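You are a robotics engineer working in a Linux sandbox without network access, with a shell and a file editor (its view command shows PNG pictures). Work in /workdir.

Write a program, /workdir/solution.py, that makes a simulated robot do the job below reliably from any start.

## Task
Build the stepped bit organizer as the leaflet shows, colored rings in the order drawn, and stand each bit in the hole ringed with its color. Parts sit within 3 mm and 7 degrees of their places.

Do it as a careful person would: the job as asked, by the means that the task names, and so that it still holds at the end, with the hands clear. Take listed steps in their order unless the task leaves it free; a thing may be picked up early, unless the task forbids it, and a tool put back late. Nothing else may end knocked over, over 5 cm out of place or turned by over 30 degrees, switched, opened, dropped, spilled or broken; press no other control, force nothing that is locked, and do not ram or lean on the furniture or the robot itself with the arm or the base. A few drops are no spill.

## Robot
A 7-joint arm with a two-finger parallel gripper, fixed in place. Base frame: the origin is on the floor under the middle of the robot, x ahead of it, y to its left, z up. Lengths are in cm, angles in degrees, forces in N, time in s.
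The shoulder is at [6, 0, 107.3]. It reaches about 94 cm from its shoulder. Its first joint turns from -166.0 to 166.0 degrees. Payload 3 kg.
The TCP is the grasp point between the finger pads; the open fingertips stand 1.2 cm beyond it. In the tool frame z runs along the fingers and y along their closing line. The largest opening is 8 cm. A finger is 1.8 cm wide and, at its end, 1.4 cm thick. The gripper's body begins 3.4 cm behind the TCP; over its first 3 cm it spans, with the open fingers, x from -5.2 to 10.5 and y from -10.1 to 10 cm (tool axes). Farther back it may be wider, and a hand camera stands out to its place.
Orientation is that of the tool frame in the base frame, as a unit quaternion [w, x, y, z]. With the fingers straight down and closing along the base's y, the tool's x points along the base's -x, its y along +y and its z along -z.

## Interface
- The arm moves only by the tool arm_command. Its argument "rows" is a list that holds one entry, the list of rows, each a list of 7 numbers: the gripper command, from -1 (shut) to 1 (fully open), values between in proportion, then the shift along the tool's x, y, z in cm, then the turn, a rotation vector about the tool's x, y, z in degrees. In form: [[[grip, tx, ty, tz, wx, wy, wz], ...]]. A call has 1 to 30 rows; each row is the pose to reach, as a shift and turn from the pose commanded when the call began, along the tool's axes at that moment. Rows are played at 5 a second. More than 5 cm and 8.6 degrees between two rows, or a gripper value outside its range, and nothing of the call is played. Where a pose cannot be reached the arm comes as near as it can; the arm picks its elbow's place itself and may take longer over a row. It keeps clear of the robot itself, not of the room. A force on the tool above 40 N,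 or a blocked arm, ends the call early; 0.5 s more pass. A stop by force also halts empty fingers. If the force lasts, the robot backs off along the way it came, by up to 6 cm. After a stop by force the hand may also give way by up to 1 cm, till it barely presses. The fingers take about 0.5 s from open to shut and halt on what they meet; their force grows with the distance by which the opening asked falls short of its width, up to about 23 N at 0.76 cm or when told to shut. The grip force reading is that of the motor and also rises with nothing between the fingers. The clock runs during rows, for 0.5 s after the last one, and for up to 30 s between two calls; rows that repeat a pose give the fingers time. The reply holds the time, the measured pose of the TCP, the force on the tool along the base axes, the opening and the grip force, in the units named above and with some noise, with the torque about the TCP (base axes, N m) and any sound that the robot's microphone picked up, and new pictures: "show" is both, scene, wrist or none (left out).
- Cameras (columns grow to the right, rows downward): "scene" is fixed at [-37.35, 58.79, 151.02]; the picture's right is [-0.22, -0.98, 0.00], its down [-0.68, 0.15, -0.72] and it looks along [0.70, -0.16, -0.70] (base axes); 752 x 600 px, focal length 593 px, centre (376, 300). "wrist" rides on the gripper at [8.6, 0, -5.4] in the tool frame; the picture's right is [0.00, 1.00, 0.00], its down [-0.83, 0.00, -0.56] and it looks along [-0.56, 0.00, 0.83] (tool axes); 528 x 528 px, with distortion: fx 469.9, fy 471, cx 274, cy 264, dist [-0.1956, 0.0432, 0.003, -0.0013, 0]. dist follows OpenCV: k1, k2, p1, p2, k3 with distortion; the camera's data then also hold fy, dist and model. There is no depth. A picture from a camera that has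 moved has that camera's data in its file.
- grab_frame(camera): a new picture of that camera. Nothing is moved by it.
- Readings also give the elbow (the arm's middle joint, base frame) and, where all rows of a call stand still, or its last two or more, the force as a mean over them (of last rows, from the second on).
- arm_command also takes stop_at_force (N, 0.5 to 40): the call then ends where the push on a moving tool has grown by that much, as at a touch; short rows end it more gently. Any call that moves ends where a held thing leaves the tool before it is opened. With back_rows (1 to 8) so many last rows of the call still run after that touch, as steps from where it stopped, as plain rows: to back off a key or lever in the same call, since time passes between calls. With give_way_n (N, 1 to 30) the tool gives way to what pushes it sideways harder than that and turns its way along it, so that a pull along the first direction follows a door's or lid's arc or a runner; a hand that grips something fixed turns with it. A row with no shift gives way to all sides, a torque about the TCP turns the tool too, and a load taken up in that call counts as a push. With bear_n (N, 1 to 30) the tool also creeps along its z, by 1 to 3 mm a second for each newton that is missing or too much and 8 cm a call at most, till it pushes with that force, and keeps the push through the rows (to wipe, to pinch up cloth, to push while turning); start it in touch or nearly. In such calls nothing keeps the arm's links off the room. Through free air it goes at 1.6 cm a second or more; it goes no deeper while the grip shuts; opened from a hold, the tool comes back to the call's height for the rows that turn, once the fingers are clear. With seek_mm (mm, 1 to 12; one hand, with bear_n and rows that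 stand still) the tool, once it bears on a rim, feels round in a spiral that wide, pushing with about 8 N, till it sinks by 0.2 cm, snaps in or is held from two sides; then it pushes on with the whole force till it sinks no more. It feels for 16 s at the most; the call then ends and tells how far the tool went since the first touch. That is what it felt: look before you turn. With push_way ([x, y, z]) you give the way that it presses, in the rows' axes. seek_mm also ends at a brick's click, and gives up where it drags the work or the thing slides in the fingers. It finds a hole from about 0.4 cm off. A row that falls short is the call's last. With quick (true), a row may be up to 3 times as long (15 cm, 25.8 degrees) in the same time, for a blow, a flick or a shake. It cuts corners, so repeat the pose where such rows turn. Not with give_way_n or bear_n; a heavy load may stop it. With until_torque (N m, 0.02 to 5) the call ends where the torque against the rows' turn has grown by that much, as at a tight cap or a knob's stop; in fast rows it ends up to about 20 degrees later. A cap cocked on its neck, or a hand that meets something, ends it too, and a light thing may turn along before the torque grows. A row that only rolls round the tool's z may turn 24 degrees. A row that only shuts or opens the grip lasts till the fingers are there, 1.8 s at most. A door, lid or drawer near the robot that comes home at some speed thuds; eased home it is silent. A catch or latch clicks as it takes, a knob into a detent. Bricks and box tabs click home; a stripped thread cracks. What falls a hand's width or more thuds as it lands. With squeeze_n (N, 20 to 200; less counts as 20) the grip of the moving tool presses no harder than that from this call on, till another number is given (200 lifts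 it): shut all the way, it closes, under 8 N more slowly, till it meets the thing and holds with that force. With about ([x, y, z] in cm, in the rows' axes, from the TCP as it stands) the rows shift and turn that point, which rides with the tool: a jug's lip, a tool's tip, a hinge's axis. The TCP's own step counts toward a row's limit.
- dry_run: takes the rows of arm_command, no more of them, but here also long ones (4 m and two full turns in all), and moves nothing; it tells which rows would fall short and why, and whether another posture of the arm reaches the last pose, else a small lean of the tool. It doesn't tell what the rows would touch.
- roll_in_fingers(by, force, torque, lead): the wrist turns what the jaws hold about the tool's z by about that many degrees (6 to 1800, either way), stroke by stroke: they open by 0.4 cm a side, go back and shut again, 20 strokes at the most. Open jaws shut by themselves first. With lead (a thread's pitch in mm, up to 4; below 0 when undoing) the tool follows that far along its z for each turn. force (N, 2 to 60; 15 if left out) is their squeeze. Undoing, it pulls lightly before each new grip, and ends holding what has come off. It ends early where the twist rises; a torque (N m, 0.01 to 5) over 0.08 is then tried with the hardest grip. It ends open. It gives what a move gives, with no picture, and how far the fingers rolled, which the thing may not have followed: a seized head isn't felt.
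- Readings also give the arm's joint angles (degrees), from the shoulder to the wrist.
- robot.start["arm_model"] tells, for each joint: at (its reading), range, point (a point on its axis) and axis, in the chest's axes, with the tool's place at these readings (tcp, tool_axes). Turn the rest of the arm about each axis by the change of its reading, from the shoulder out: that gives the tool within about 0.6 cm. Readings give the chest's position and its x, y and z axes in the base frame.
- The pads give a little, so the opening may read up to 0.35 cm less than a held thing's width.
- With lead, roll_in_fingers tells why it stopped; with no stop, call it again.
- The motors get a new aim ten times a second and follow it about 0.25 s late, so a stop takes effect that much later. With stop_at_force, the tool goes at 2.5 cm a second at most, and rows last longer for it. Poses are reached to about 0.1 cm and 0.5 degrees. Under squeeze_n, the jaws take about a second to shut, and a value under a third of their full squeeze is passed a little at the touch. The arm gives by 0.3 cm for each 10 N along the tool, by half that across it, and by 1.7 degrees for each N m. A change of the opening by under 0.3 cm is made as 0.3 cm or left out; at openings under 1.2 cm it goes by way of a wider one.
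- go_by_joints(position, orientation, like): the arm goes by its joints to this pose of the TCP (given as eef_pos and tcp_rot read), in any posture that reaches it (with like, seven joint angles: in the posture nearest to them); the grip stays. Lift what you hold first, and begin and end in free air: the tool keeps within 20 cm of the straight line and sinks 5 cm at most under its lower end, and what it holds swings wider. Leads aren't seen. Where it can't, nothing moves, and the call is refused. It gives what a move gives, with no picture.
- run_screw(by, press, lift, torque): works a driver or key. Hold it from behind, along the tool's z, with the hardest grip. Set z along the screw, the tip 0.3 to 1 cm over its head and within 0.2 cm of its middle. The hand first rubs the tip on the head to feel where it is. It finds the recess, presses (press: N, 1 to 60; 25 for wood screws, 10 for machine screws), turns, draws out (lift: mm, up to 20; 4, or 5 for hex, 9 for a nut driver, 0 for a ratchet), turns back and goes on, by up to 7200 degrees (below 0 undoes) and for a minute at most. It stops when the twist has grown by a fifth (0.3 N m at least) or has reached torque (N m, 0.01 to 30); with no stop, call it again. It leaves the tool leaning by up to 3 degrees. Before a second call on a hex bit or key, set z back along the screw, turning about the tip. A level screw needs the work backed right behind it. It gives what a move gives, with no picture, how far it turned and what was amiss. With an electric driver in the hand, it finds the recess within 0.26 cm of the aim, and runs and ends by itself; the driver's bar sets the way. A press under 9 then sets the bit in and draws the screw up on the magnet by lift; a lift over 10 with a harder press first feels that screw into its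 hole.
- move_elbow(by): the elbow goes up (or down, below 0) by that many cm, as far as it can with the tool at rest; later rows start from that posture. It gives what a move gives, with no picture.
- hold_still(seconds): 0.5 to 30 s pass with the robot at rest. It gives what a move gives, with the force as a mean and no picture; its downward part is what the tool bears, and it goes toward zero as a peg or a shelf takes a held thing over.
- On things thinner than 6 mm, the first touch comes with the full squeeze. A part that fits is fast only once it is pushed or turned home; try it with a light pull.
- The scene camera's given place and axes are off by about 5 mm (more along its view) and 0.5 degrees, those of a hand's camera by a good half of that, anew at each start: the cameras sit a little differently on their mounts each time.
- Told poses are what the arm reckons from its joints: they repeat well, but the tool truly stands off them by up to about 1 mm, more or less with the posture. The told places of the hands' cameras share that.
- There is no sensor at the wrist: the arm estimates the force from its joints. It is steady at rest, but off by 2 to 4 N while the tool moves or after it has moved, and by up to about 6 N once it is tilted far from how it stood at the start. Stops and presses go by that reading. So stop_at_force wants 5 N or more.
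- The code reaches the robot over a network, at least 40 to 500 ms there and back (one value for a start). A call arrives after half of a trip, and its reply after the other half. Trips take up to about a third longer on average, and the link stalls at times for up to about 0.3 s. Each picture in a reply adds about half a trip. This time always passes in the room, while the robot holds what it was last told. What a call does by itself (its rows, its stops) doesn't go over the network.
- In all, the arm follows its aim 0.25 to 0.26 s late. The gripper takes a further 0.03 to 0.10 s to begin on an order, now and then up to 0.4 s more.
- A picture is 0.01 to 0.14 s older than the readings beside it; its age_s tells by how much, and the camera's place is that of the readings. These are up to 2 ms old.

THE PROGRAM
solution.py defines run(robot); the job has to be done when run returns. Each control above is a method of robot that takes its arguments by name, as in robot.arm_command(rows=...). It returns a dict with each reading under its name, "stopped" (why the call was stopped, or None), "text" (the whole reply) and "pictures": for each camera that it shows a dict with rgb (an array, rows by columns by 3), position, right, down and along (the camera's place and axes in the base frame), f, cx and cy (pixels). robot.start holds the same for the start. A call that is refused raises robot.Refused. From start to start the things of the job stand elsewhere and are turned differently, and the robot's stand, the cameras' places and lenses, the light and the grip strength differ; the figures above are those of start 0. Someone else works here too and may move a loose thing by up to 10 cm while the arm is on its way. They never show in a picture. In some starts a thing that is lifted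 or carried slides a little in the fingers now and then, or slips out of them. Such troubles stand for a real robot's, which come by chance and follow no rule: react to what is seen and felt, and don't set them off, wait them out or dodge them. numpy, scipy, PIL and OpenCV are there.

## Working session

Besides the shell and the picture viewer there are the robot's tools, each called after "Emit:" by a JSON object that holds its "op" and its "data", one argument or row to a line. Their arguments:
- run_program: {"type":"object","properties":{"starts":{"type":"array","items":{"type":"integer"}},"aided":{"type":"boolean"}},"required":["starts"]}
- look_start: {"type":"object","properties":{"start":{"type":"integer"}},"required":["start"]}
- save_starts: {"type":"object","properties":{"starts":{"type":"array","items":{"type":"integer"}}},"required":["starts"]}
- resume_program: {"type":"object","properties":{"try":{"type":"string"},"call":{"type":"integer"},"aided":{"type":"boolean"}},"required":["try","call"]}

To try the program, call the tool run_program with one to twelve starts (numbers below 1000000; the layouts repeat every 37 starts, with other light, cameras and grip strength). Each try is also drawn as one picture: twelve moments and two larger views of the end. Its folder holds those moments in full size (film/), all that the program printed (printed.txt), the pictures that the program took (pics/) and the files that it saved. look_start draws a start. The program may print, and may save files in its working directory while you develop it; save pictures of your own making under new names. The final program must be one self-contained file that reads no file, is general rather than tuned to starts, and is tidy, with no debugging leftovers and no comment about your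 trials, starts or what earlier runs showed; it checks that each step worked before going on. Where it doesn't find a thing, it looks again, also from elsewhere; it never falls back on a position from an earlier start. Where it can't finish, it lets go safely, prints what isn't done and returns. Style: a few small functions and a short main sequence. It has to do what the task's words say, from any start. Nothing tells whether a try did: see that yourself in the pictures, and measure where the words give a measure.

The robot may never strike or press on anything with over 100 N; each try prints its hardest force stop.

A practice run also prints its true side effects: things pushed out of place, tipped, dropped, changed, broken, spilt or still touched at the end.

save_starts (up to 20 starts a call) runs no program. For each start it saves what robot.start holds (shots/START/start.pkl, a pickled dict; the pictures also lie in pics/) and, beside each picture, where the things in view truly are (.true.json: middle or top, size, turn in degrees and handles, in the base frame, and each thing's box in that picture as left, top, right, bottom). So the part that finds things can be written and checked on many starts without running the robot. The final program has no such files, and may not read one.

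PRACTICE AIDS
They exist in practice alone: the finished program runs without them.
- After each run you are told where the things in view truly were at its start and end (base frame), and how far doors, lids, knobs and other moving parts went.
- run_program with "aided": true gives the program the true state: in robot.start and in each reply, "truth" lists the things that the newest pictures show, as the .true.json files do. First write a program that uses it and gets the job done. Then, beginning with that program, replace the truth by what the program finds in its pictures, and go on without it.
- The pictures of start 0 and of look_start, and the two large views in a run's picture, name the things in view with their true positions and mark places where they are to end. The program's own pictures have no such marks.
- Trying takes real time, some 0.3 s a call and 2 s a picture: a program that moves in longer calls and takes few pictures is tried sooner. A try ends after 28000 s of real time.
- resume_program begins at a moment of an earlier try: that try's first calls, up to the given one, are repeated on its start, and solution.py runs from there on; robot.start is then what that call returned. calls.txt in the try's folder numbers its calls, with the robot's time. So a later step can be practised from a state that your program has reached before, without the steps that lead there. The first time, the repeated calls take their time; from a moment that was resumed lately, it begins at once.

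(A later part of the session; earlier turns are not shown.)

View /workdir/tmp/m.png

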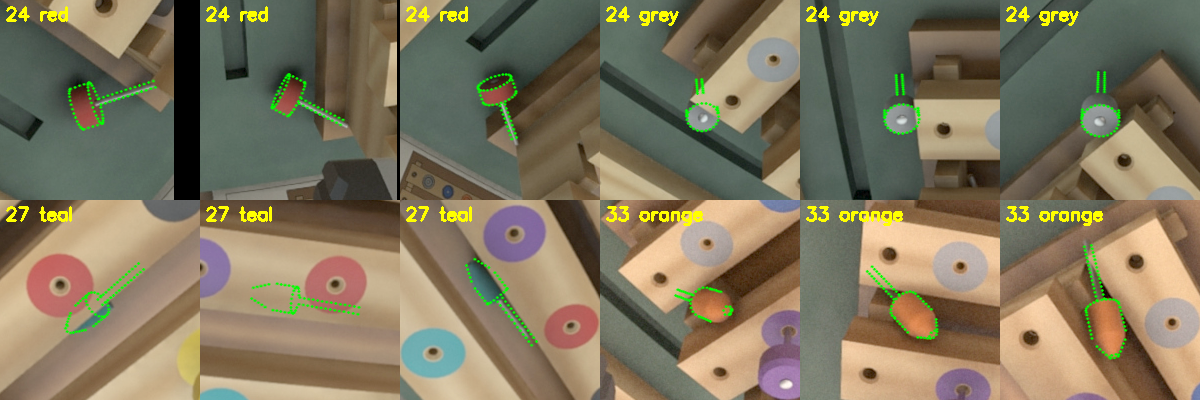

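```bash
cd /workdir && ls && cat build.sh && wc -l src/*.py && cat src/a_model.py src/b_kit.py
```

```text
ba0.py
ba1.py
build.sh
dbg.py
devtail.py
ed.py
ex_far.py
ex_reach.py
ex_seek.py
ex_wiggle.py
exlib.py
explore1.py
fitheads.py
geo.py
heads.py
notes.txt
pics
runs
sab.py
shots
slides.py
sol.py
solution.py
src
start0
stats.py
t_bits.py
t_bits2.py
t_col.py
t_hold.py
t_land.py
t_land2.py
t_land3.py
t_plan.py
t_plan2.py
t_rails.py
t_room.py
t_search.py
t_side.py
t_station.py
tmp
tools_bright.py
tools_montage.py
zoom.py
#!/bin/bash
cd /workdir; cat src/[a-z]_*.py devtail.py > sol.py; cp sol.py solution.py; python -c "import sol"
  181 src/a_model.py
  239 src/b_kit.py
  274 src/c_vision.py
  127 src/d_arm.py
  260 src/e_job.py
  322 src/f_plan.py
 1403 total
"""Builds the stepped bit organizer and stands each bit in the hole ringed with its colour.

Lengths are in cm and angles in degrees. A pose is a 4 x 4 matrix, in the robot's base frame unless
said otherwise. Every part is located by fitting the edges of its model to the hand camera's
pictures: before it is taken, while it is held and after it has been set down.
"""
from collections import namedtuple
from contextlib import suppress
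from functools import cached_property
from itertools import combinations, islice, product

import cv2
import numpy as np
from numpy.linalg import inv, norm
from scipy.ndimage import gaussian_filter1d
from scipy.optimize import least_squares, linear_sum_assignment
from scipy.spatial.transform import Rotation


# ------------------------------------------------------------------------------------------ poses

def shift(x=0.0, y=0.0, z=0.0):
    pose = np.eye(4)
    pose[:3, 3] = x, y, z
    return pose


def turn(x=0.0, y=0.0, z=0.0):
    pose = np.eye(4)
    pose[:3, :3] = cv2.Rodrigues(np.radians([x, y, z]))[0]
    return pose


def from_vector(vector):
    return shift(*vector[:3]) @ turn(*vector[3:6])


def to_vector(pose):
    return np.r_[pose[:3, 3], Rotation.from_matrix(pose[:3, :3]).as_rotvec(degrees=True)]


def apply(pose, points):
    return np.asarray(points, float) @ pose[:3, :3].T + pose[:3, 3]


def bearing(vector):
    return np.degrees(np.arctan2(vector[1], vector[0]))


def lean(pose):
    """The angle between the pose's z axis and the vertical."""
    return np.degrees(np.arccos(np.clip(pose[2, 2], -1, 1)))


def wrap(angle):
    return (angle + 180) % 360 - 180


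def near(pose, other, distance, angle):
    difference = to_vector(inv(pose) @ other)
    return norm(difference[:3]) < distance and norm(difference[3:]) < angle


def circle(radius, count=12):
    angles = np.linspace(0, 2 * np.pi, count, endpoint=False)
    return radius * np.c_[np.cos(angles), np.sin(angles), 0 * angles]


# ----------------------------------------------------------------------------------------- shapes

class Solid:
    """A box, or a cylinder about its z axis."""

    def __init__(self, pose, half, is_round=False):
        self.pose, self.half, self.is_round = pose, np.array(half, float), is_round
        self.inverse = inv(pose)

    def moved(self, pose):
        return Solid(pose @ self.pose, self.half, self.is_round)

    def distance(self, points):
        local = apply(self.inverse, points)
        beyond = np.abs(local) - self.half
        if self.is_round:
            beyond = np.c_[norm(local[:, :2], axis=1) - self.half[0], beyond[:, 2]]
        return norm(np.maximum(beyond, 0), axis=1) + np.minimum(beyond.max(1), 0)

    def hides(self, points, eye, margin):
        """Whether the solid, grown by the margin, stands between each point and the eye."""
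        start = apply(self.inverse, eye)
        way = apply(self.inverse, points) - start + 1e-9
        half = self.half + margin
        ends = np.array([-half - start, half - start])[:, None] / way
        enter, leave = ends.min(0).max(1), ends.max(0).min(1)
        if self.is_round:
            square = (way[:, :2] ** 2).sum(1)
            middle = -way[:, :2] @ start[:2] / square
            chord = np.sqrt(np.maximum(middle ** 2 - (start[:2] @ start[:2] - half[0] ** 2) / square, 0))
            enter, leave = np.maximum(enter, middle - chord), np.minimum(leave, middle + chord)
        return np.maximum(enter, 0) < np.minimum(leave, 1 - 4 * max(margin, 0) / norm(way, axis=1))

    def skin(self, step):
        """Points on the solid's surface."""
        points = np.array(list(product(*(np.linspace(-h, h, int(2 * h / step) + 2) for h in self.half))))
        points = points[(np.abs(points) >= self.half).any(1)]
        if self.is_round:
            points[:, :2] /= np.maximum(norm(points[:, :2], axis=1, keepdims=True) / self.half[0], 1)
        return apply(self.pose, points)


def clearance(points, solids):
    """The least distance between the points and the solids, as far as it is under 3 cm."""
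    middle = points.mean(0, keepdims=True)
    reach = norm(points - middle, axis=1).max() + 3
    return min([3] + [solid.distance(points).min() for solid in solids if solid.distance(middle)[0] < reach])


def box(x, y, z):
    return Solid(shift(*np.mean([x, y, z], 1)), np.ptp([x, y, z], axis=1) / 2)


def rod(radius, z, y=0.0):
    return Solid(shift(0, y, np.mean(z)), (radius, radius, np.ptp(z) / 2), True)


def solids_of(pieces):
    """The solids of (shape, pose) pieces."""
    return [solid.moved(pose) for shape, pose in pieces for solid in shape.solids]


def loop(corners):
    return list(zip(corners, np.roll(corners, 1, axis=0)))


def rectangle(x, y, z):
    return loop([(x[0], y[0], z), (x[1], y[0], z), (x[1], y[1], z), (x[0], y[1], z)])


def prism(x, section):
    """The edges of a section in y and z that is drawn out along x."""
    near, far = ([(end, y, z) for y, z in section] for end in x)
    return loop(near) + loop(far) + list(zip(near, far))


class Shape:
    """Solids, and the edges that show: lines, level circles (x, y, z, r) and the flanks of round
    pieces, which are given by their two rims."""

    def __init__(self, solids, lines=(), circles=(), flanks=()):
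        self.solids, self.lines, self.circles, self.flanks = solids, list(lines), circles, flanks

    def at(self, pose):
        return solids_of([(self, pose)])

    @cached_property
    def skin(self):
        return np.vstack([solid.skin(0.7) for solid in self.solids])

    def flank_lines(self, eye):
        for (x, y, z0, r0), (_, _, z1, r1) in self.flanks:
            across = eye[:2] - (x, y)
            cosine = (r0 + (r1 - r0) / (z1 - z0) * (eye[2] - z0)) / norm(across)
            for sign in (-1, 1) if abs(cosine) < 1 else ():
                angle = np.radians(bearing(across)) + sign * np.arccos(cosine)
                yield [(x + r * np.cos(angle), y + r * np.sin(angle), z) for z, r in ((z0, r0), (z1, r1))]

    def outline(self, eye):
        """Points on the edges that face the eye and the edges' directions, in the shape's frame."""
        points, tangents = [], []
        for a, b in np.array(self.lines + list(self.flank_lines(eye)), float):
            count = int(norm(b - a) / (0.01 * norm((a + b) / 2 - eye)))
            points.append(np.linspace(a, b, count + 2)[1:-1])
            tangents.append(np.tile((b - a) / norm(b - a), (count, 1)))
        for x, y, z, r in self.circles:
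            count = int(700 * r / norm(eye - (x, y, z)))
            spokes = circle(1, count if count > 5 else 0)
            points.append(spokes * r + (x, y, z))
            tangents.append(np.cross((0, 0, 1), spokes))
        points, tangents = np.vstack(points), np.vstack(tangents)
        shown = ~np.any([solid.hides(points, eye, -0.02) for solid in self.solids], axis=0)
        return points[shown], tangents[shown]


# ---------------------------------------------------------------------------------------- the kit

# The station's frame lies in the middle of the base's top: x runs to the right, y to the leaflet.
BASE_HEIGHT, MAT_Z, BENCH_Z = 77.4, -1.9, -3.4
SLOT_X, SLOT_DEPTH, STEP_LENGTH, STEP_RISE, PEG_HEIGHT = 11.9, 1.2, 4.6, 2.4, 1.2
RAIL_HALF, RAIL_HEIGHT, RING_RADIUS = (13.1, 1.6), 2.0, 1.2
HOLE_DEPTH, SHANK_RADIUS, SHANK_LENGTH, HEAD_MIDDLE = 1.6, 0.16, 3.3, 3.85
BLOCK_PLACE = shift(30, -3.25, 0.1)
BLOCK_HOLES = [shift(x, y, -HOLE_DEPTH) for x, y in product((-5, 0, 5), (-8.25, -2.75, 2.75, 8.25))]

# The leaflet's rails from the front to the back: the rings' pitch and their colours from the left.
LEAFLET = {"five hole rail": (4.4, ("pink", "green", "orange", "blue", "grey")),
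           "four hole rail": (5.2, ("brown", "black", "red", "purple")),
           "three hole rail": (6.4, ("white", "yellow", "teal"))}

# Each head's profile as (height over the tip, radius).
HEADS = {"pink": ((3.3, 0.8), (4.23, 0.8), (5.5, 0.2)),
         "green": ((3.3, 0.65), (5.1, 0.65)),
         "orange": ((3.3, 0.7), (4.72, 0.7), (5.5, 0.2)),
         "blue": ((3.3, 0.95), (4.2, 0.95)),
         "grey": ((3.3, 0.5), (3.7, 0.8), (4.7, 0.8)),
         "brown": ((3.3, 0.75), (4.9, 0.75)),
         "black": ((3.3, 0.65), (4.7, 0.65)),
         "red": ((3.3, 1.1), (4.3, 1.1)),
         "purple": ((3.3, 0.9), (3.5, 1.1), (4.3, 1.1), (4.5, 0.9)),
         "white": ((3.3, 1.0), (4.6, 1.0)),
         "yellow": ((3.3, 1.0), (3.5, 1.2), (4.2, 1.2), (4.4, 1.0)),
         "teal": ((3.3, 0.65), (4.52, 0.65), (5.7, 0.2))}

# Colours against the pale wood, as logarithms: of the green light, of red to green and of blue to green.
COLOURS = {"pink": (-0.8, 0.65, 0.85), "green": (-0.2, -1.45, -0.15), "orange": (-0.9, 0.85, -0.55),
           "blue": (-0.7, -1.1, 1.8), "grey": (-0.2, -0.4, 0.7), "brown": (-1.2, 0.2, 0.35),
           "black": (-1.5, -0.4, 0.7), "red": (-1.2, 1.35, 0.55), "purple": (-0.9, 0.1, 1.8),
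           "white": (0.8, -0.4, 0.6), "yellow": (0.6, -0.1, -1.3), "teal": (-0.8, -1.55, 0.55),
           "wood": (0, 0, 0), "mat": (-1.4, -0.85, 0.5), "bench": (-0.9, 0.1, 0.05)}


def slab_shape(half, depth, marks=(), circles=()):
    """A box under its frame's origin, with further lines and circles on it."""
    x, y = (-half[0], half[0]), (-half[1], half[1])
    edges = prism(x, [(y[0], 0), (y[1], 0), (y[1], -depth), (y[0], -depth)])
    return Shape([box(x, y, (-depth, 0))], edges + list(marks), circles)


def side_shape():
    """A stepped side over the middle of its foot; the steps rise along y."""
    ends, tops = STEP_LENGTH * (np.arange(4) - 1.5), STEP_RISE * np.arange(1, 4)
    section = [(ends[0], 0)] + [(ends[i + k], tops[i]) for i in range(3) for k in (0, 1)] + [(ends[3], 0)]
    solids = [box((-0.6, 0.6), (ends[i], ends[3]), (0, tops[i])) for i in range(3)]
    solids += [rod(0.29, (top, top + PEG_HEIGHT), end + STEP_LENGTH / 2) for end, top in zip(ends, tops)]
    return Shape(solids, prism((-0.585, 0.585), section))


def ring_places(rail):
    pitch, colours = LEAFLET[rail]
    return {colour: pitch * (i - (len(colours) - 1) / 2) for i, colour in enumerate(colours)}


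def rail_shape(rail):
    circles = [(x, 0, 0, r) for x in ring_places(rail).values() for r in (RING_RADIUS, 0.36)]
    return slab_shape(RAIL_HALF, RAIL_HEIGHT, circles=circles)


def bit_shape(colour):
    """A bit that stands on the tip of its shank. The tip's small rim counts sixfold, since the aim
    depends on it; a cone meets its cylinder without a visible edge."""
    rims = [(0, 0, z, r) for z, r in HEADS[colour]]
    shank = [(0, 0, z, SHANK_RADIUS) for z in (0, SHANK_LENGTH)]
    flanks = [shank] + list(zip(rims, rims[1:]))
    slices = [np.linspace(a, b, 2 + int(abs(a[3] - b[3]) / 0.25)) for a, b in flanks]
    solids = [rod(min(a[3], b[3]), (a[2], b[2])) for ends in slices for a, b in zip(ends, ends[1:])]
    return Shape(solids, circles=shank[:1] * 6 + (rims[::2] if len(rims) == 3 else rims), flanks=flanks)


BASE = slab_shape((13.8, 8.2), 1.8, [line for x in (-SLOT_X, SLOT_X)
                                     for line in rectangle((x - 0.64, x + 0.64), (-6.95, 6.95), 0)])
BLOCK = slab_shape((7.5, 10.75), 2.0)
MAT = box((-40, 40), (-20.2, 9.8), (BENCH_Z, MAT_Z))
FURNITURE = [MAT, box((-70, 70), (-22, 33), (BENCH_Z - 8, BENCH_Z)), box((-99, 99), (31, 40), (BENCH_Z, 60)),
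             box((-23, 23), (-0.5, 1), (0, 33)).moved(shift(0, 13, BENCH_Z) @ turn(x=-33))]
HEADROOM = box((-70, 70), (-22, 33), (BENCH_Z, 0.3))

# The hand, in the tool's frame.
FINGERS_DOWN = turn(y=180)
CAMERA_MOUNT = shift(8.62, 0, -5.42) @ turn(y=-34.22) @ turn(z=90)
HAND_BODY = [box((-2.1, 2.1), (-10.1, 10.1), (-10, -3.5)), box((-5.2, -2.1), (-1.5, 1.5), (-8.5, -4.3)),
             box((-1.5, 1.5), (-1.5, 1.5), (-2.6, 0)).moved(CAMERA_MOUNT), box((-4.5, 4.5), (-4.5, 4.5), (-16, -10))]
BODY_SKIN = np.vstack([solid.skin(0.8) for solid in HAND_BODY] + [box((-8, 8), (-8, 8), (-28, -16)).skin(3)])
FINGER = [box((-0.9, 0.9), (0, 1.4), (-0.8, 1.2)), box((-1, 1), (0.8, 2.1), (-2.0, -0.8)),
          box((-1.1, 1.1), (0, 2.7), (-3.6, -2.0))]
FINGER_SKIN = np.vstack([solid.skin(0.4) for solid in FINGER])


def finger_poses(opening):
    return [turn(z=angle) @ shift(y=opening / 2) for angle in (0, 180)]


def finger_skin(opening):
    return np.vstack([apply(pose, FINGER_SKIN) for pose in finger_poses(opening)])


# ------------------------------------------------------------------------------------------ parts

class Grip:
    """The tool's pose on a part, the part's width there and a cost. A makeshift grip only serves to move
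    the part to the mat; it comes with the pose that it settles into as the pads turn the part."""

    def __init__(self, pose, width, cost, settled=None):
        self.pose, self.width, self.cost = pose, width, cost
        self.is_makeshift, self.settled = settled is not None, pose if settled is None else settled


# Where a part is put, how far it sinks in there, and the (shape, pose) pairs that the camera aims by.
Place = namedtuple("Place", "pose entry marks", defaults=[0, ()])


def variants(pose, width, cost, pitches, settled=None):
    """A grip with the camera to either side, and pitched about the closing line."""
    hands = [(FINGERS_DOWN @ turn(z=flip) @ turn(y=pitch), abs(pitch) / 20) for flip in (0, 180) for pitch in pitches]
    return [Grip(pose @ hand, width, cost + more, None if settled is None else settled @ hand) for hand, more in hands]


class Part:
    """A loose part with its goal on the base. While its pose is None, `lost` tells where to look first.

    entry, hover, play: how far it sinks into its place, how high it waits over it and how far it may be off
    aside: where the hand stands to see the place beside the held part
    lies, attitudes: how it may be found lying, and how it may be set down to be taken anew
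    """
    proof, sides, spins, rings = 0.5, (-40, 40), [np.eye(4)], ()
    rest_spots = [shift(x, y, MAT_Z) @ turn(z=angle + flip) for flip in (0, 180)
                  for x, y, angle in ((-34, -5, 90), (-22, -14, 0), (-8, -14, 0), (8, -14, 0), (22, -14, 0))]

    def __init__(self, name, shape, goal):
        self.name, self.shape, self.goal = name, shape, goal
        self.pose, self.lost, self.done = None, None, False

    def lose(self, pose):
        self.pose, self.lost, self.done = None, pose, False

    def swatches(self, pose):
        """Coloured patches, each as its colour, a circle of points on it, and points on plain wood beside it."""
        return []

    def miss(self, pose, wanted):
        """How far the part's key points lie from where they are wanted, at the most, along each axis."""
        return np.abs(apply(inv(wanted) @ pose, self.key_points) - self.key_points).max(0)

    def grounded(self, attitude):
        """The pose in that attitude that stands on the origin."""
        points = apply(attitude, self.shape.skin)
        return shift(*-(points.min(0) + points.max(0))[:2] / 2, -points[:, 2].min()) @ attitude


class Side(Part):
    entry, hover, play, aside = SLOT_DEPTH, 0.35, 0.06, shift(4.5, 2.5, -1.5)
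    key_points, spread = np.array([(0, -6.9, 0), (0, 6.9, 0)]), (0.1, 0.1, 0.05, 0.3, 0.5, 0.3)
    sight, level, wide_spread = 40, MAT_Z, (0.6, 0.6, 0.6, 4, 4, 4)
    lies, attitudes = [turn(y=angle) for angle in (0, 62, -62, 90, -90, 35, -35)], [turn(z=90)]
    grips = variants(shift(0, 3.6, 5.8) @ turn(z=90), 1.2, 0, (0, 15, -15, 30))

    def __init__(self, name, sign):
        super().__init__(name, side_shape(), shift(sign * SLOT_X, 0, -SLOT_DEPTH))
        self.parking = shift(sign * 18.5, -3, -3)

    def makeshifts(self, station):
        """Grips across the top step of a side that lies flat."""
        for sign, (angle, lift) in product((-1, 1), ((15, 0), (30, 0.3), (42, 0.5), (42, 1.05), (52, 1.05))):
            pose = shift(sign * lift, 4.6, 6.4) @ turn(y=sign * angle)
            yield from variants(pose, STEP_LENGTH, lift, [0], pose)


class Rail(Part):
    entry, hover, play, aside = PEG_HEIGHT, 0.4, 0.1, shift(6, 3.5, -4)
    key_points, spread = np.array([(x, 0, -RAIL_HEIGHT) for x in (-SLOT_X, SLOT_X)]), (0.3, 0.3, 0.3, 4, 1, 1)
    sight, level, wide_spread = 48, MAT_Z - 0.5, (0.5, 0.5, 0.6, 6, 2, 1.5)
    lies = [turn(x=angle) for angle in (0, 28, -28, 90, -90, 180)]
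    attitudes = [turn(x=angle) for angle in (0, 46, -46)]
    faces = [shift(z=-1) @ turn(x=90 * k) @ shift(z=(1.0, 1.6)[k % 2]) for k in range(4)]
    grips = [grip for x in (0, 3, -3, 6, -6)
             for grip in variants(shift(x, 0, -0.35), 3.2, abs(x) / 3, (0, 15, -15, 30))]

    def __init__(self, name, step):
        height = STEP_RISE * (step + 1) - SLOT_DEPTH + RAIL_HEIGHT
        super().__init__(name, rail_shape(name), shift(0, STEP_LENGTH * (step - 1), height))
        self.rings = [(colour, rod(RING_RADIUS, (0, 0.01)).moved(shift(x))) for colour, x in ring_places(name).items()]

    def makeshifts(self, station):
        """Grips on any face, also shallow and slanted ones."""
        slants = [*product((0, 12, -12, 22, -22), (0.1, 0.5)), (0, 0.87)]
        for (k, face), x, (roll, z) in product(enumerate(self.faces), (0, 4, -4, 8, -8), slants):
            pose, width = face @ shift(x, 0, z), (3.2, 2.0)[k % 2] + abs(roll) / 45
            yield from variants(pose @ turn(x=roll), width, abs(x) / 3 + abs(roll) / 4 + 9 * z, (0, 15, -15, 30), pose)

    def swatches(self, pose):
        beside = np.vstack([circle(0.3, 6) + (x, 0, 0) for x in (-1.7, 1.7)])
        return [("wood" if k else colour, *(apply(pose @ face @ shift(x), points) for points in (circle(0.75), beside)))
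                for k, face in enumerate(self.faces) for colour, x in ring_places(self.name).items()]


class Bit(Part):
    entry, hover, play, aside = HOLE_DEPTH, 0.85, 0.15, shift(2, 0, -6)
    key_points, spread = np.zeros((1, 3)), (0.12, 0.12, 0.02, 1.0, 1.0, 0.01)
    sight, sides, proof, wide_spread = 26, (-30, 20, 70), 0.42, (0.3, 0.3, 0.3, 9, 9, 0.01)
    spins = [turn(z=angle) for angle in range(0, 360, 15)]
    lies = [turn(z=heading) @ turn(y=-tilt) for tilt, step in ((90, 24), (120, 30), (60, 36), (150, 60), (20, 60))
            for heading in range(0, 360, step)] + [turn(y=180)]
    attitudes = [turn(y=-90), turn(y=-115), turn(y=180)]
    rest_spots = [shift(x, -6, MAT_Z) @ turn(z=angle) for x in (-27, -34) for angle in (105, 30)]

    def __init__(self, colour, rail):
        self.colour, self.rail, self.hole = colour, rail, shift(ring_places(rail.name)[colour], 0, -HOLE_DEPTH)
        super().__init__(colour + " bit", bit_shape(colour), rail.goal @ self.hole)
        heights, radii = np.transpose(HEADS[colour][::-1])
        self.crown = circle(0.45) + (0, 0, np.interp(0.45, radii[:2], heights[:2]) if radii[0] < 0.45 else heights[0])
        head, width = shift(z=HEAD_MIDDLE), 2 * max(radii)
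        self.grips = [Grip(head @ FINGERS_DOWN @ turn(y=pitch) @ shift(z=-0.35), width, abs(pitch) / 10)
                      for pitch in (0, -8, -15, 12, 20, 28, 36, 42, 48)]
        self.grips += [Grip(head @ FINGERS_DOWN @ turn(y=pitch) @ shift(z=-back), width, 5 + 4 * back)
                       for pitch in (60, 66, 72) for back in (0.35, 0.6, 0.8, 0.95, 1.07)]

    def makeshifts(self, station):
        """Grips from above and all round on a fallen bit; the jaws straddle whatever of it lies between them."""
        head, skin = apply(self.pose, (0, 0, HEAD_MIDDLE)), apply(self.pose, self.shape.skin)
        for heading, pitch, aside, depth in product(bearing(station[:, 0]) + np.arange(0, 360, 15),
                                                    (0, 15, -15, 30, -30, 45), (0, 0.5, -0.5), (0.5, 0.3, 0.12)):
            hand = shift(*head) @ turn(z=heading) @ shift(aside) @ turn(y=pitch) @ FINGERS_DOWN
            hand[2, 3] += head[2] - depth - apply(hand, FINGER_SKIN)[:, 2].min()
            x, y, z = apply(inv(hand), skin).T
            between = y[(np.abs(x) < 1.2) & (z < 1.5)]
            pose = inv(self.pose) @ hand @ shift(y=(between.min() + between.max()) / 2)
            skew = abs(np.sin(2 * np.arcsin(np.clip(pose[2, 1], -1, 1))))
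            yield Grip(pose, np.ptp(between), 3 * skew + np.ptp(between) / 4 + 3 * abs(aside) - 6 * depth, pose)

    def swatches(self, pose):
        wood = circle(1.42) + (0, 0, HOLE_DEPTH + 0.03)
        return [(self.colour, apply(pose, self.crown), apply(pose, wood))] if lean(pose) < 10 else []
```

```bash
cd /workdir && cat src/c_vision.py
```

```text
# ----------------------------------------------------------------------------------------- vision

class View:
    """One picture, with the pose of its camera and what the hand hides in it."""

    def __init__(self, picture):
        self.light = (picture["rgb"].astype(np.float32) / 255) ** 2.2
        self.size = np.array(self.light.shape[1::-1])
        self.focal = np.array([picture["f"], picture.get("fy", picture["f"])])
        self.centre = np.array([picture["cx"], picture["cy"]])
        self.lens = picture.get("dist", np.zeros(5))
        axes = np.array([picture["right"], picture["down"], picture["along"]]).T
        self.pose = shift(*picture["position"])
        self.pose[:3, :3] = Rotation.from_matrix(axes).as_matrix()
        self.hand, self.fingers = None, []

    def mount_on(self, hand_position, mount, gap):
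        """Takes the hand's turn from the camera's finer reading, then puts the camera on its true mount."""
        self.hand = self.pose @ inv(CAMERA_MOUNT)
        self.hand[:3, 3] = hand_position
        self.pose = self.hand @ mount
        self.fingers = [solid.moved(self.hand @ pose) for pose in finger_poses(gap) for solid in FINGER]
        return self

    def pixels(self, local):
        """Where points of the camera's frame appear."""
        flat = np.clip(local[..., :2] / np.maximum(local[..., 2:], 1e-3), -1.2, 1.2)
        k1, k2, p1, p2, k3 = self.lens
        square = (flat ** 2).sum(-1, keepdims=True)
        gain = 1 + square * (k1 + square * (k2 + square * k3)) + 2 * flat @ [[p2], [p1]]
        return (flat * gain + square * [p2, p1]) * self.focal + self.centre

    def project(self, points):
        return self.pixels(apply(inv(self.pose), points))

    def shows(self, points, others=(), margin=0.05):
        pixels = self.project(points)
        shown = ((pixels > 5) & (pixels < self.size - 6)).all(1)
        for solid in [*others, *self.fingers]:
            shown &= ~solid.hides(points, self.pose[:3, 3], margin)
        return shown

    @staticmethod
    def read(image, pixels):
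        rows = pixels.astype(np.float32).reshape(len(pixels), -1, 2)
        values = cv2.remap(image, rows, None, cv2.INTER_LINEAR, borderMode=cv2.BORDER_REPLICATE)
        return values.reshape(pixels.shape[:-1] + image.shape[2:])

    @cached_property
    def tones(self):
        return np.log(cv2.GaussianBlur(self.light, (0, 0), 1.2) + 0.003)

    @cached_property
    def colours(self):
        return self.tones @ np.float32([[0, 1, 0], [1, -1, -1], [0, 0, 1]])

    def colour_at(self, points, others=()):
        """The median colour of the points, or None where most of them are hidden."""
        shown = self.shows(points, others, margin=-0.02)
        if shown.mean() > 0.5:
            return np.median(self.read(self.colours, self.project(points[shown])), axis=0)

    @cached_property
    def edge_maps(self):
        """How clear an edge is at each pixel, for eight directions of its normal."""
        dy, dx = np.gradient(self.tones, axis=(0, 1))
        slopes = np.array([norm(dx * np.cos(a) + dy * np.sin(a), axis=2) for a in np.arange(8) * np.pi / 8])
        slopes = np.maximum(slopes - np.roll(slopes, 4, axis=0), 0)
        return np.array([cv2.GaussianBlur(s ** 2 / (s ** 2 + 0.08 ** 2), (0, 0), 1.0) for s in slopes])

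    def edge_offsets(self, pixels, normals, reach):
        """The distance along each normal to the best edge within reach, and a weight for it."""
        across, along = np.arange(-reach - 3, reach + 3.1, 0.5), np.arange(-2, 3)
        grid = (pixels[:, None, None] + across[:, None, None] * normals[:, None, None]
                + along[:, None] * (normals[:, ::-1] * (1, -1))[:, None, None])
        profiles = self.read(self.light, grid).mean(2)
        slope = norm(gaussian_filter1d(profiles, 1.6, axis=1, order=1), axis=2)
        slope /= profiles.mean((1, 2))[:, None] + 0.005
        peaks = (slope >= np.roll(slope, 1, 1)) & (slope > np.roll(slope, -1, 1)) & (np.abs(across) <= reach)
        best = np.argmax(slope * peaks * np.exp(-(across / reach) ** 2), axis=1)
        rows = np.arange(len(best))
        before, top, after = (slope[rows, (best + k) % len(across)] for k in (-1, 0, 1))
        offsets = across[best] + 0.25 * (before - after) / np.minimum(before - 2 * top + after, -1e-9)
        weights = peaks[rows, best] * top ** 2 / (top ** 2 + 0.05 ** 2)
        return np.clip(offsets, -reach, reach), weights


class Trace:
    """The visible edge points of a (shape, pose) piece in a view, and how they move with the unknowns.
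    seat(view, x) takes points from the base frame, where the piece is expected, to the camera's."""

    def __init__(self, piece, view, seat, x, others):
        (shape, pose), local = piece, seat(view, x)
        points, tangents = shape.outline(inv(local @ pose)[:3, 3])
        points, tangents = apply(pose, points), tangents @ pose[:3, :3].T
        shown = view.shows(apply(view.pose @ local, points), others)
        points, tangents = points[shown], tangents[shown]
        self.view, self.pixels = view, view.pixels(apply(local, points))
        ahead = view.pixels(apply(local, points + 0.01 * tangents)) - self.pixels
        self.normals = ahead[:, ::-1] * (1, -1) / (norm(ahead, axis=1)[:, None] + 1e-12)
        self.motion = np.array([view.pixels(apply(seat(view, x + 1e-3 * unit), points)) - self.pixels
                                for unit in np.eye(len(x))]) / 1e-3

    def clarity(self, changes):
        """The summed clarity of the picture's edges under the trace, for many changes of the unknowns."""
        moved = np.clip(np.rint(self.pixels + np.tensordot(changes, self.motion, 1)), 0, self.view.size - 1)
        columns, rows = np.moveaxis(moved.astype(int), -1, 0)
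        direction = np.rint(np.arctan2(self.normals[:, 1], self.normals[:, 0]) * 8 / np.pi).astype(int) % 8
        return self.view.edge_maps[direction, rows, columns].sum(1)

    def misses(self, reach):
        offsets, weights = self.view.edge_offsets(self.pixels, self.normals, reach)
        return np.c_[(self.motion * self.normals).sum(2).T, offsets, weights]


def vote(traces, spread):
    """Draws changes of the unknowns at random and closes in on the one that covers most edges."""
    random, count = np.random.default_rng(0), sum(len(trace.pixels) for trace in traces)
    changes = np.zeros((1, len(spread)))
    for scale, keep in ((1, 60), (0.35, 30), (0.15, 10), (0.06, 1)):
        changes = np.r_[changes, np.resize(changes, (2000, len(spread)))
                        + scale * spread * random.normal(size=(2000, len(spread)))]
        score = sum(trace.clarity(changes) for trace in traces) / count
        changes = changes[np.argsort(0.002 * ((changes / spread) ** 2).sum(1) - score)[:keep]]
    return changes[0]


def align(pieces, views, seat, spread, others=(), wide=True):
    """The unknowns, of the given prior spread, that lay the edges of the (shape, pose) pieces on those
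    of the pictures, and the share of their visible edges that the pictures then confirm."""
    spread = np.array(spread, float)
    x = np.zeros(len(spread))
    screens = [[*others, *solids_of(pieces[:k] + pieces[k + 1:])] for k in range(len(pieces))]
    for reach in [None, 5, 3, 2, 2] if wide else [3, 2]:
        traces = [Trace(piece, view, seat, x, screen) for view in views for piece, screen in zip(pieces, screens)]
        traces = [trace for trace in traces if len(trace.pixels)]
        if sum(len(trace.pixels) for trace in traces) < 12:
            return 0 * x, 0.0
        if reach is None:
            x = vote(traces, spread)
            continue
        table = np.vstack([trace.misses(reach) for trace in traces])
        slopes, offsets, weights, change = table[:, :-2], table[:, -2], table[:, -1], 0 * x
        for _ in range(8):
            trust = 0.2 * weights / (1 + ((offsets - slopes @ change) / (0.25 * reach)) ** 2)
            change = np.linalg.solve(slopes.T * trust @ slopes + np.diag(spread ** -2),
                                     slopes.T @ (trust * offsets) - x / spread ** 2)
        x = x + change
    return x, np.mean(weights * (np.abs(offsets - slopes @ change) < 0.8))


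def fit_together(pieces, views, spread, pivot, others=(), wide=True):
    """The motion that brings the pieces to where they are seen; the spread is along and about the pivot."""
    back = inv(pivot)
    x, support = align(pieces, views, lambda view, x: inv(view.pose) @ pivot @ from_vector(x) @ back,
                       spread, others, wide)
    return pivot @ from_vector(x) @ back, support


def fit(shape, pose, views, spread, others=(), pivot=None, wide=True):
    motion, support = fit_together([(shape, pose)], views, spread, pose if pivot is None else pivot, others, wide)
    return motion @ pose, support


def colour_distance(difference, colour):
    """How far a colour against the wood is from the named one; glare makes that paler or deeper."""
    seen, named = difference * (0.4, 1, 1), np.multiply(COLOURS[colour], (0.4, 1, 1))
    return norm(seen - np.multiply.outer(np.clip(seen @ named / (named @ named + 1e-9), 0.8, 1.6), named), axis=-1)


def colours_agree(part, pose, views, others):
    """How well the part's visible patches have their colours, from 0 to 1; plain wood proves less."""
    scores, solids = [], part.shape.at(pose) + others
    for view, (colour, patch, wood) in product(views, part.swatches(pose)):
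        normal, sight = np.cross(*(patch[[3, 6]] - patch[0])), view.pose[:3, 3] - patch[0]
        patch, wood = view.colour_at(patch, others), view.colour_at(wood, solids)
        if patch is not None and wood is not None and normal @ sight > 0.3 * norm(normal) * norm(sight):
            scores.append((np.exp(-(colour_distance(patch - wood, colour) / 0.8) ** 4), 1 + 3 * (colour != "wood")))
    if not scores:
        return 0.85
    values, weights = np.transpose(scores)
    return np.average(values, weights=weights) * (1.0 if weights.max() > 1 else 0.85)


def plan_grid(half, step):
    """Level points round the origin, as rows along y and columns along x."""
    x, y = np.meshgrid(*(step * np.arange(-int(h / step), int(h / step) + 1) for h in half))
    return np.dstack([x, y, 0 * x])


def match(view, image, middle, radius, step, pattern, angles, others=()):
    """The level poses at which pattern(pose) matches the image as seen from above, the best first."""
    points = apply(middle, plan_grid((radius, radius), step))
    plan = View.read(image, view.project(points))
    hidden = ~view.shows(points.reshape(-1, 3), others).reshape(points.shape[:2])
    if hidden.all():
        return []
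    plan[hidden] = np.median(plan[~hidden], axis=0)
    plan += np.random.default_rng(0).normal(0, 0.03, plan.shape).astype(np.float32)
    centre, found = len(plan) // 2, []
    for angle in angles:
        turned = cv2.warpAffine(plan, cv2.getRotationMatrix2D((centre, centre), float(angle), 1), plan.shape[:2],
                                borderMode=cv2.BORDER_REPLICATE)
        template = pattern(middle @ turn(z=angle)).astype(np.float32)
        scores = cv2.matchTemplate(turned, template, cv2.TM_CCOEFF_NORMED)
        for _ in range(3):
            _, score, _, corner = cv2.minMaxLoc(scores)
            x, y = step * (np.array(corner) + np.array(template.shape[1::-1]) // 2 - centre)
            found.append((score, middle @ turn(z=angle) @ shift(x, y)))
            cv2.circle(scores, corner, min(template.shape[:2]) // 2, 0, -1)
    return [pose for score, pose in sorted(found, key=lambda entry: -entry[0]) if score > 0.33]


def spot_station(view):
    """The station's rough pose, from the pattern of the green mat with the base and the block on it."""
    points = plan_grid((46, 22), 1.0) + (0, -1, MAT_Z - 0.1)
    flat, raised = points.reshape(-1, 3), points.reshape(-1, 3) + (0, 0, 1)
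    covered = np.min([solid.distance(raised) for solid in BASE.solids + BLOCK.at(BLOCK_PLACE)], axis=0) < 0
    pattern = ((MAT.distance(flat) < 0) & ~covered).reshape(points.shape[:2])
    green = view.tones @ np.float32([-0.5, 1, -0.5])
    green = np.clip(green - np.median(green), 0, 0.4)
    found = match(view, green, shift(45, 10, BASE_HEIGHT - 1), 110, 1.0, lambda _: pattern, np.arange(-180, 30, 1.5))
    return found[0] @ shift(0, 1, 1) if found else None


def spot_part(part, attitude, view, ground, others):
    """Rough poses of the part, lying in that attitude somewhere round the given pose of the ground."""
    resting = part.grounded(attitude)
    size = np.ptp(apply(resting, part.shape.skin), axis=0)
    step, resting = 0.12 + max(size) / 150, shift(z=-size[2] / 2) @ resting
    points = plan_grid(size[:2] / 2 + 0.5 + size[2] / 3, step)

    def pattern(pose):
        eye = apply(inv(pose @ resting), view.pose[:3, 3])
        behind = apply(inv(resting), points.reshape(-1, 3)) * 2 - eye
        colours = np.tile(np.mean([COLOURS["mat"], COLOURS["bench"]], axis=0), (len(behind), 1))
        for colour, solid in [("wood", solid) for solid in part.shape.solids] + list(part.rings) * int(eye[2] > 0):
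            colours[solid.hides(behind, eye, 0)] = COLOURS[colour]
        return cv2.GaussianBlur(colours.reshape(points.shape), (0, 0), 1.0)

    kept = []
    for pose in match(view, view.colours, ground @ shift(z=size[2] / 2), 120 * step, step, pattern,
                      np.arange(0, 360, 75 / max(size)), others):
        if len(kept) < 2 and not any(near(pose, other, 2.5, 15) for other in kept):
            kept.append(pose)
    return [pose @ resting for pose in kept]


def spot_heads(colour, views, point, mat, others):
    """Points round the given one at which the views agree on a blob of that colour, the best first.
    The points on the mat give the white balance."""
    level = plan_grid((14, 14), 0.35).reshape(-1, 3) + (*point[:2], BASE_HEIGHT)
    points = np.vstack([level + (0, 0, z) for z in np.arange(BENCH_Z + 0.6, 9.5, 0.4)])
    scores = []
    for view in views:
        shown = mat[view.shows(mat, others)]
        wood = np.median(view.read(view.colours, view.project(shown)), axis=0) - COLOURS["mat"] if len(shown) else 0
        alike = np.exp(-(colour_distance(view.colours - wood, colour) / 0.5) ** 2).astype(np.float32)
        blobs = np.maximum(cv2.GaussianBlur(alike, (0, 0), 5) - cv2.GaussianBlur(alike, (0, 0), 18), 0)
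        scores.append(view.read(blobs, view.project(points).reshape(-1, len(level), 2)).ravel() * view.shows(points))
    scores = sum(one * other for one, other in combinations(scores, 2))
    heads = []
    for head in points[np.argsort(-scores)[:min((scores > 0.05).sum(), 1500)]]:
        if all(norm(head - other) > 2 for other in heads) and 0.1 < clearance(head[None], others) < 2.6:
            heads.append(head)
    return heads[:3]


def confirm(part, guess, views, spread, others):
    """How well the pictures confirm the part at about the guessed pose, from 0 to 1, and its fitted pose."""
    pose, support = fit(part.shape, guess, views, spread, others, guess @ shift(*part.shape.skin.mean(0)))
    return support * colours_agree(part, pose, views, others), pose
```

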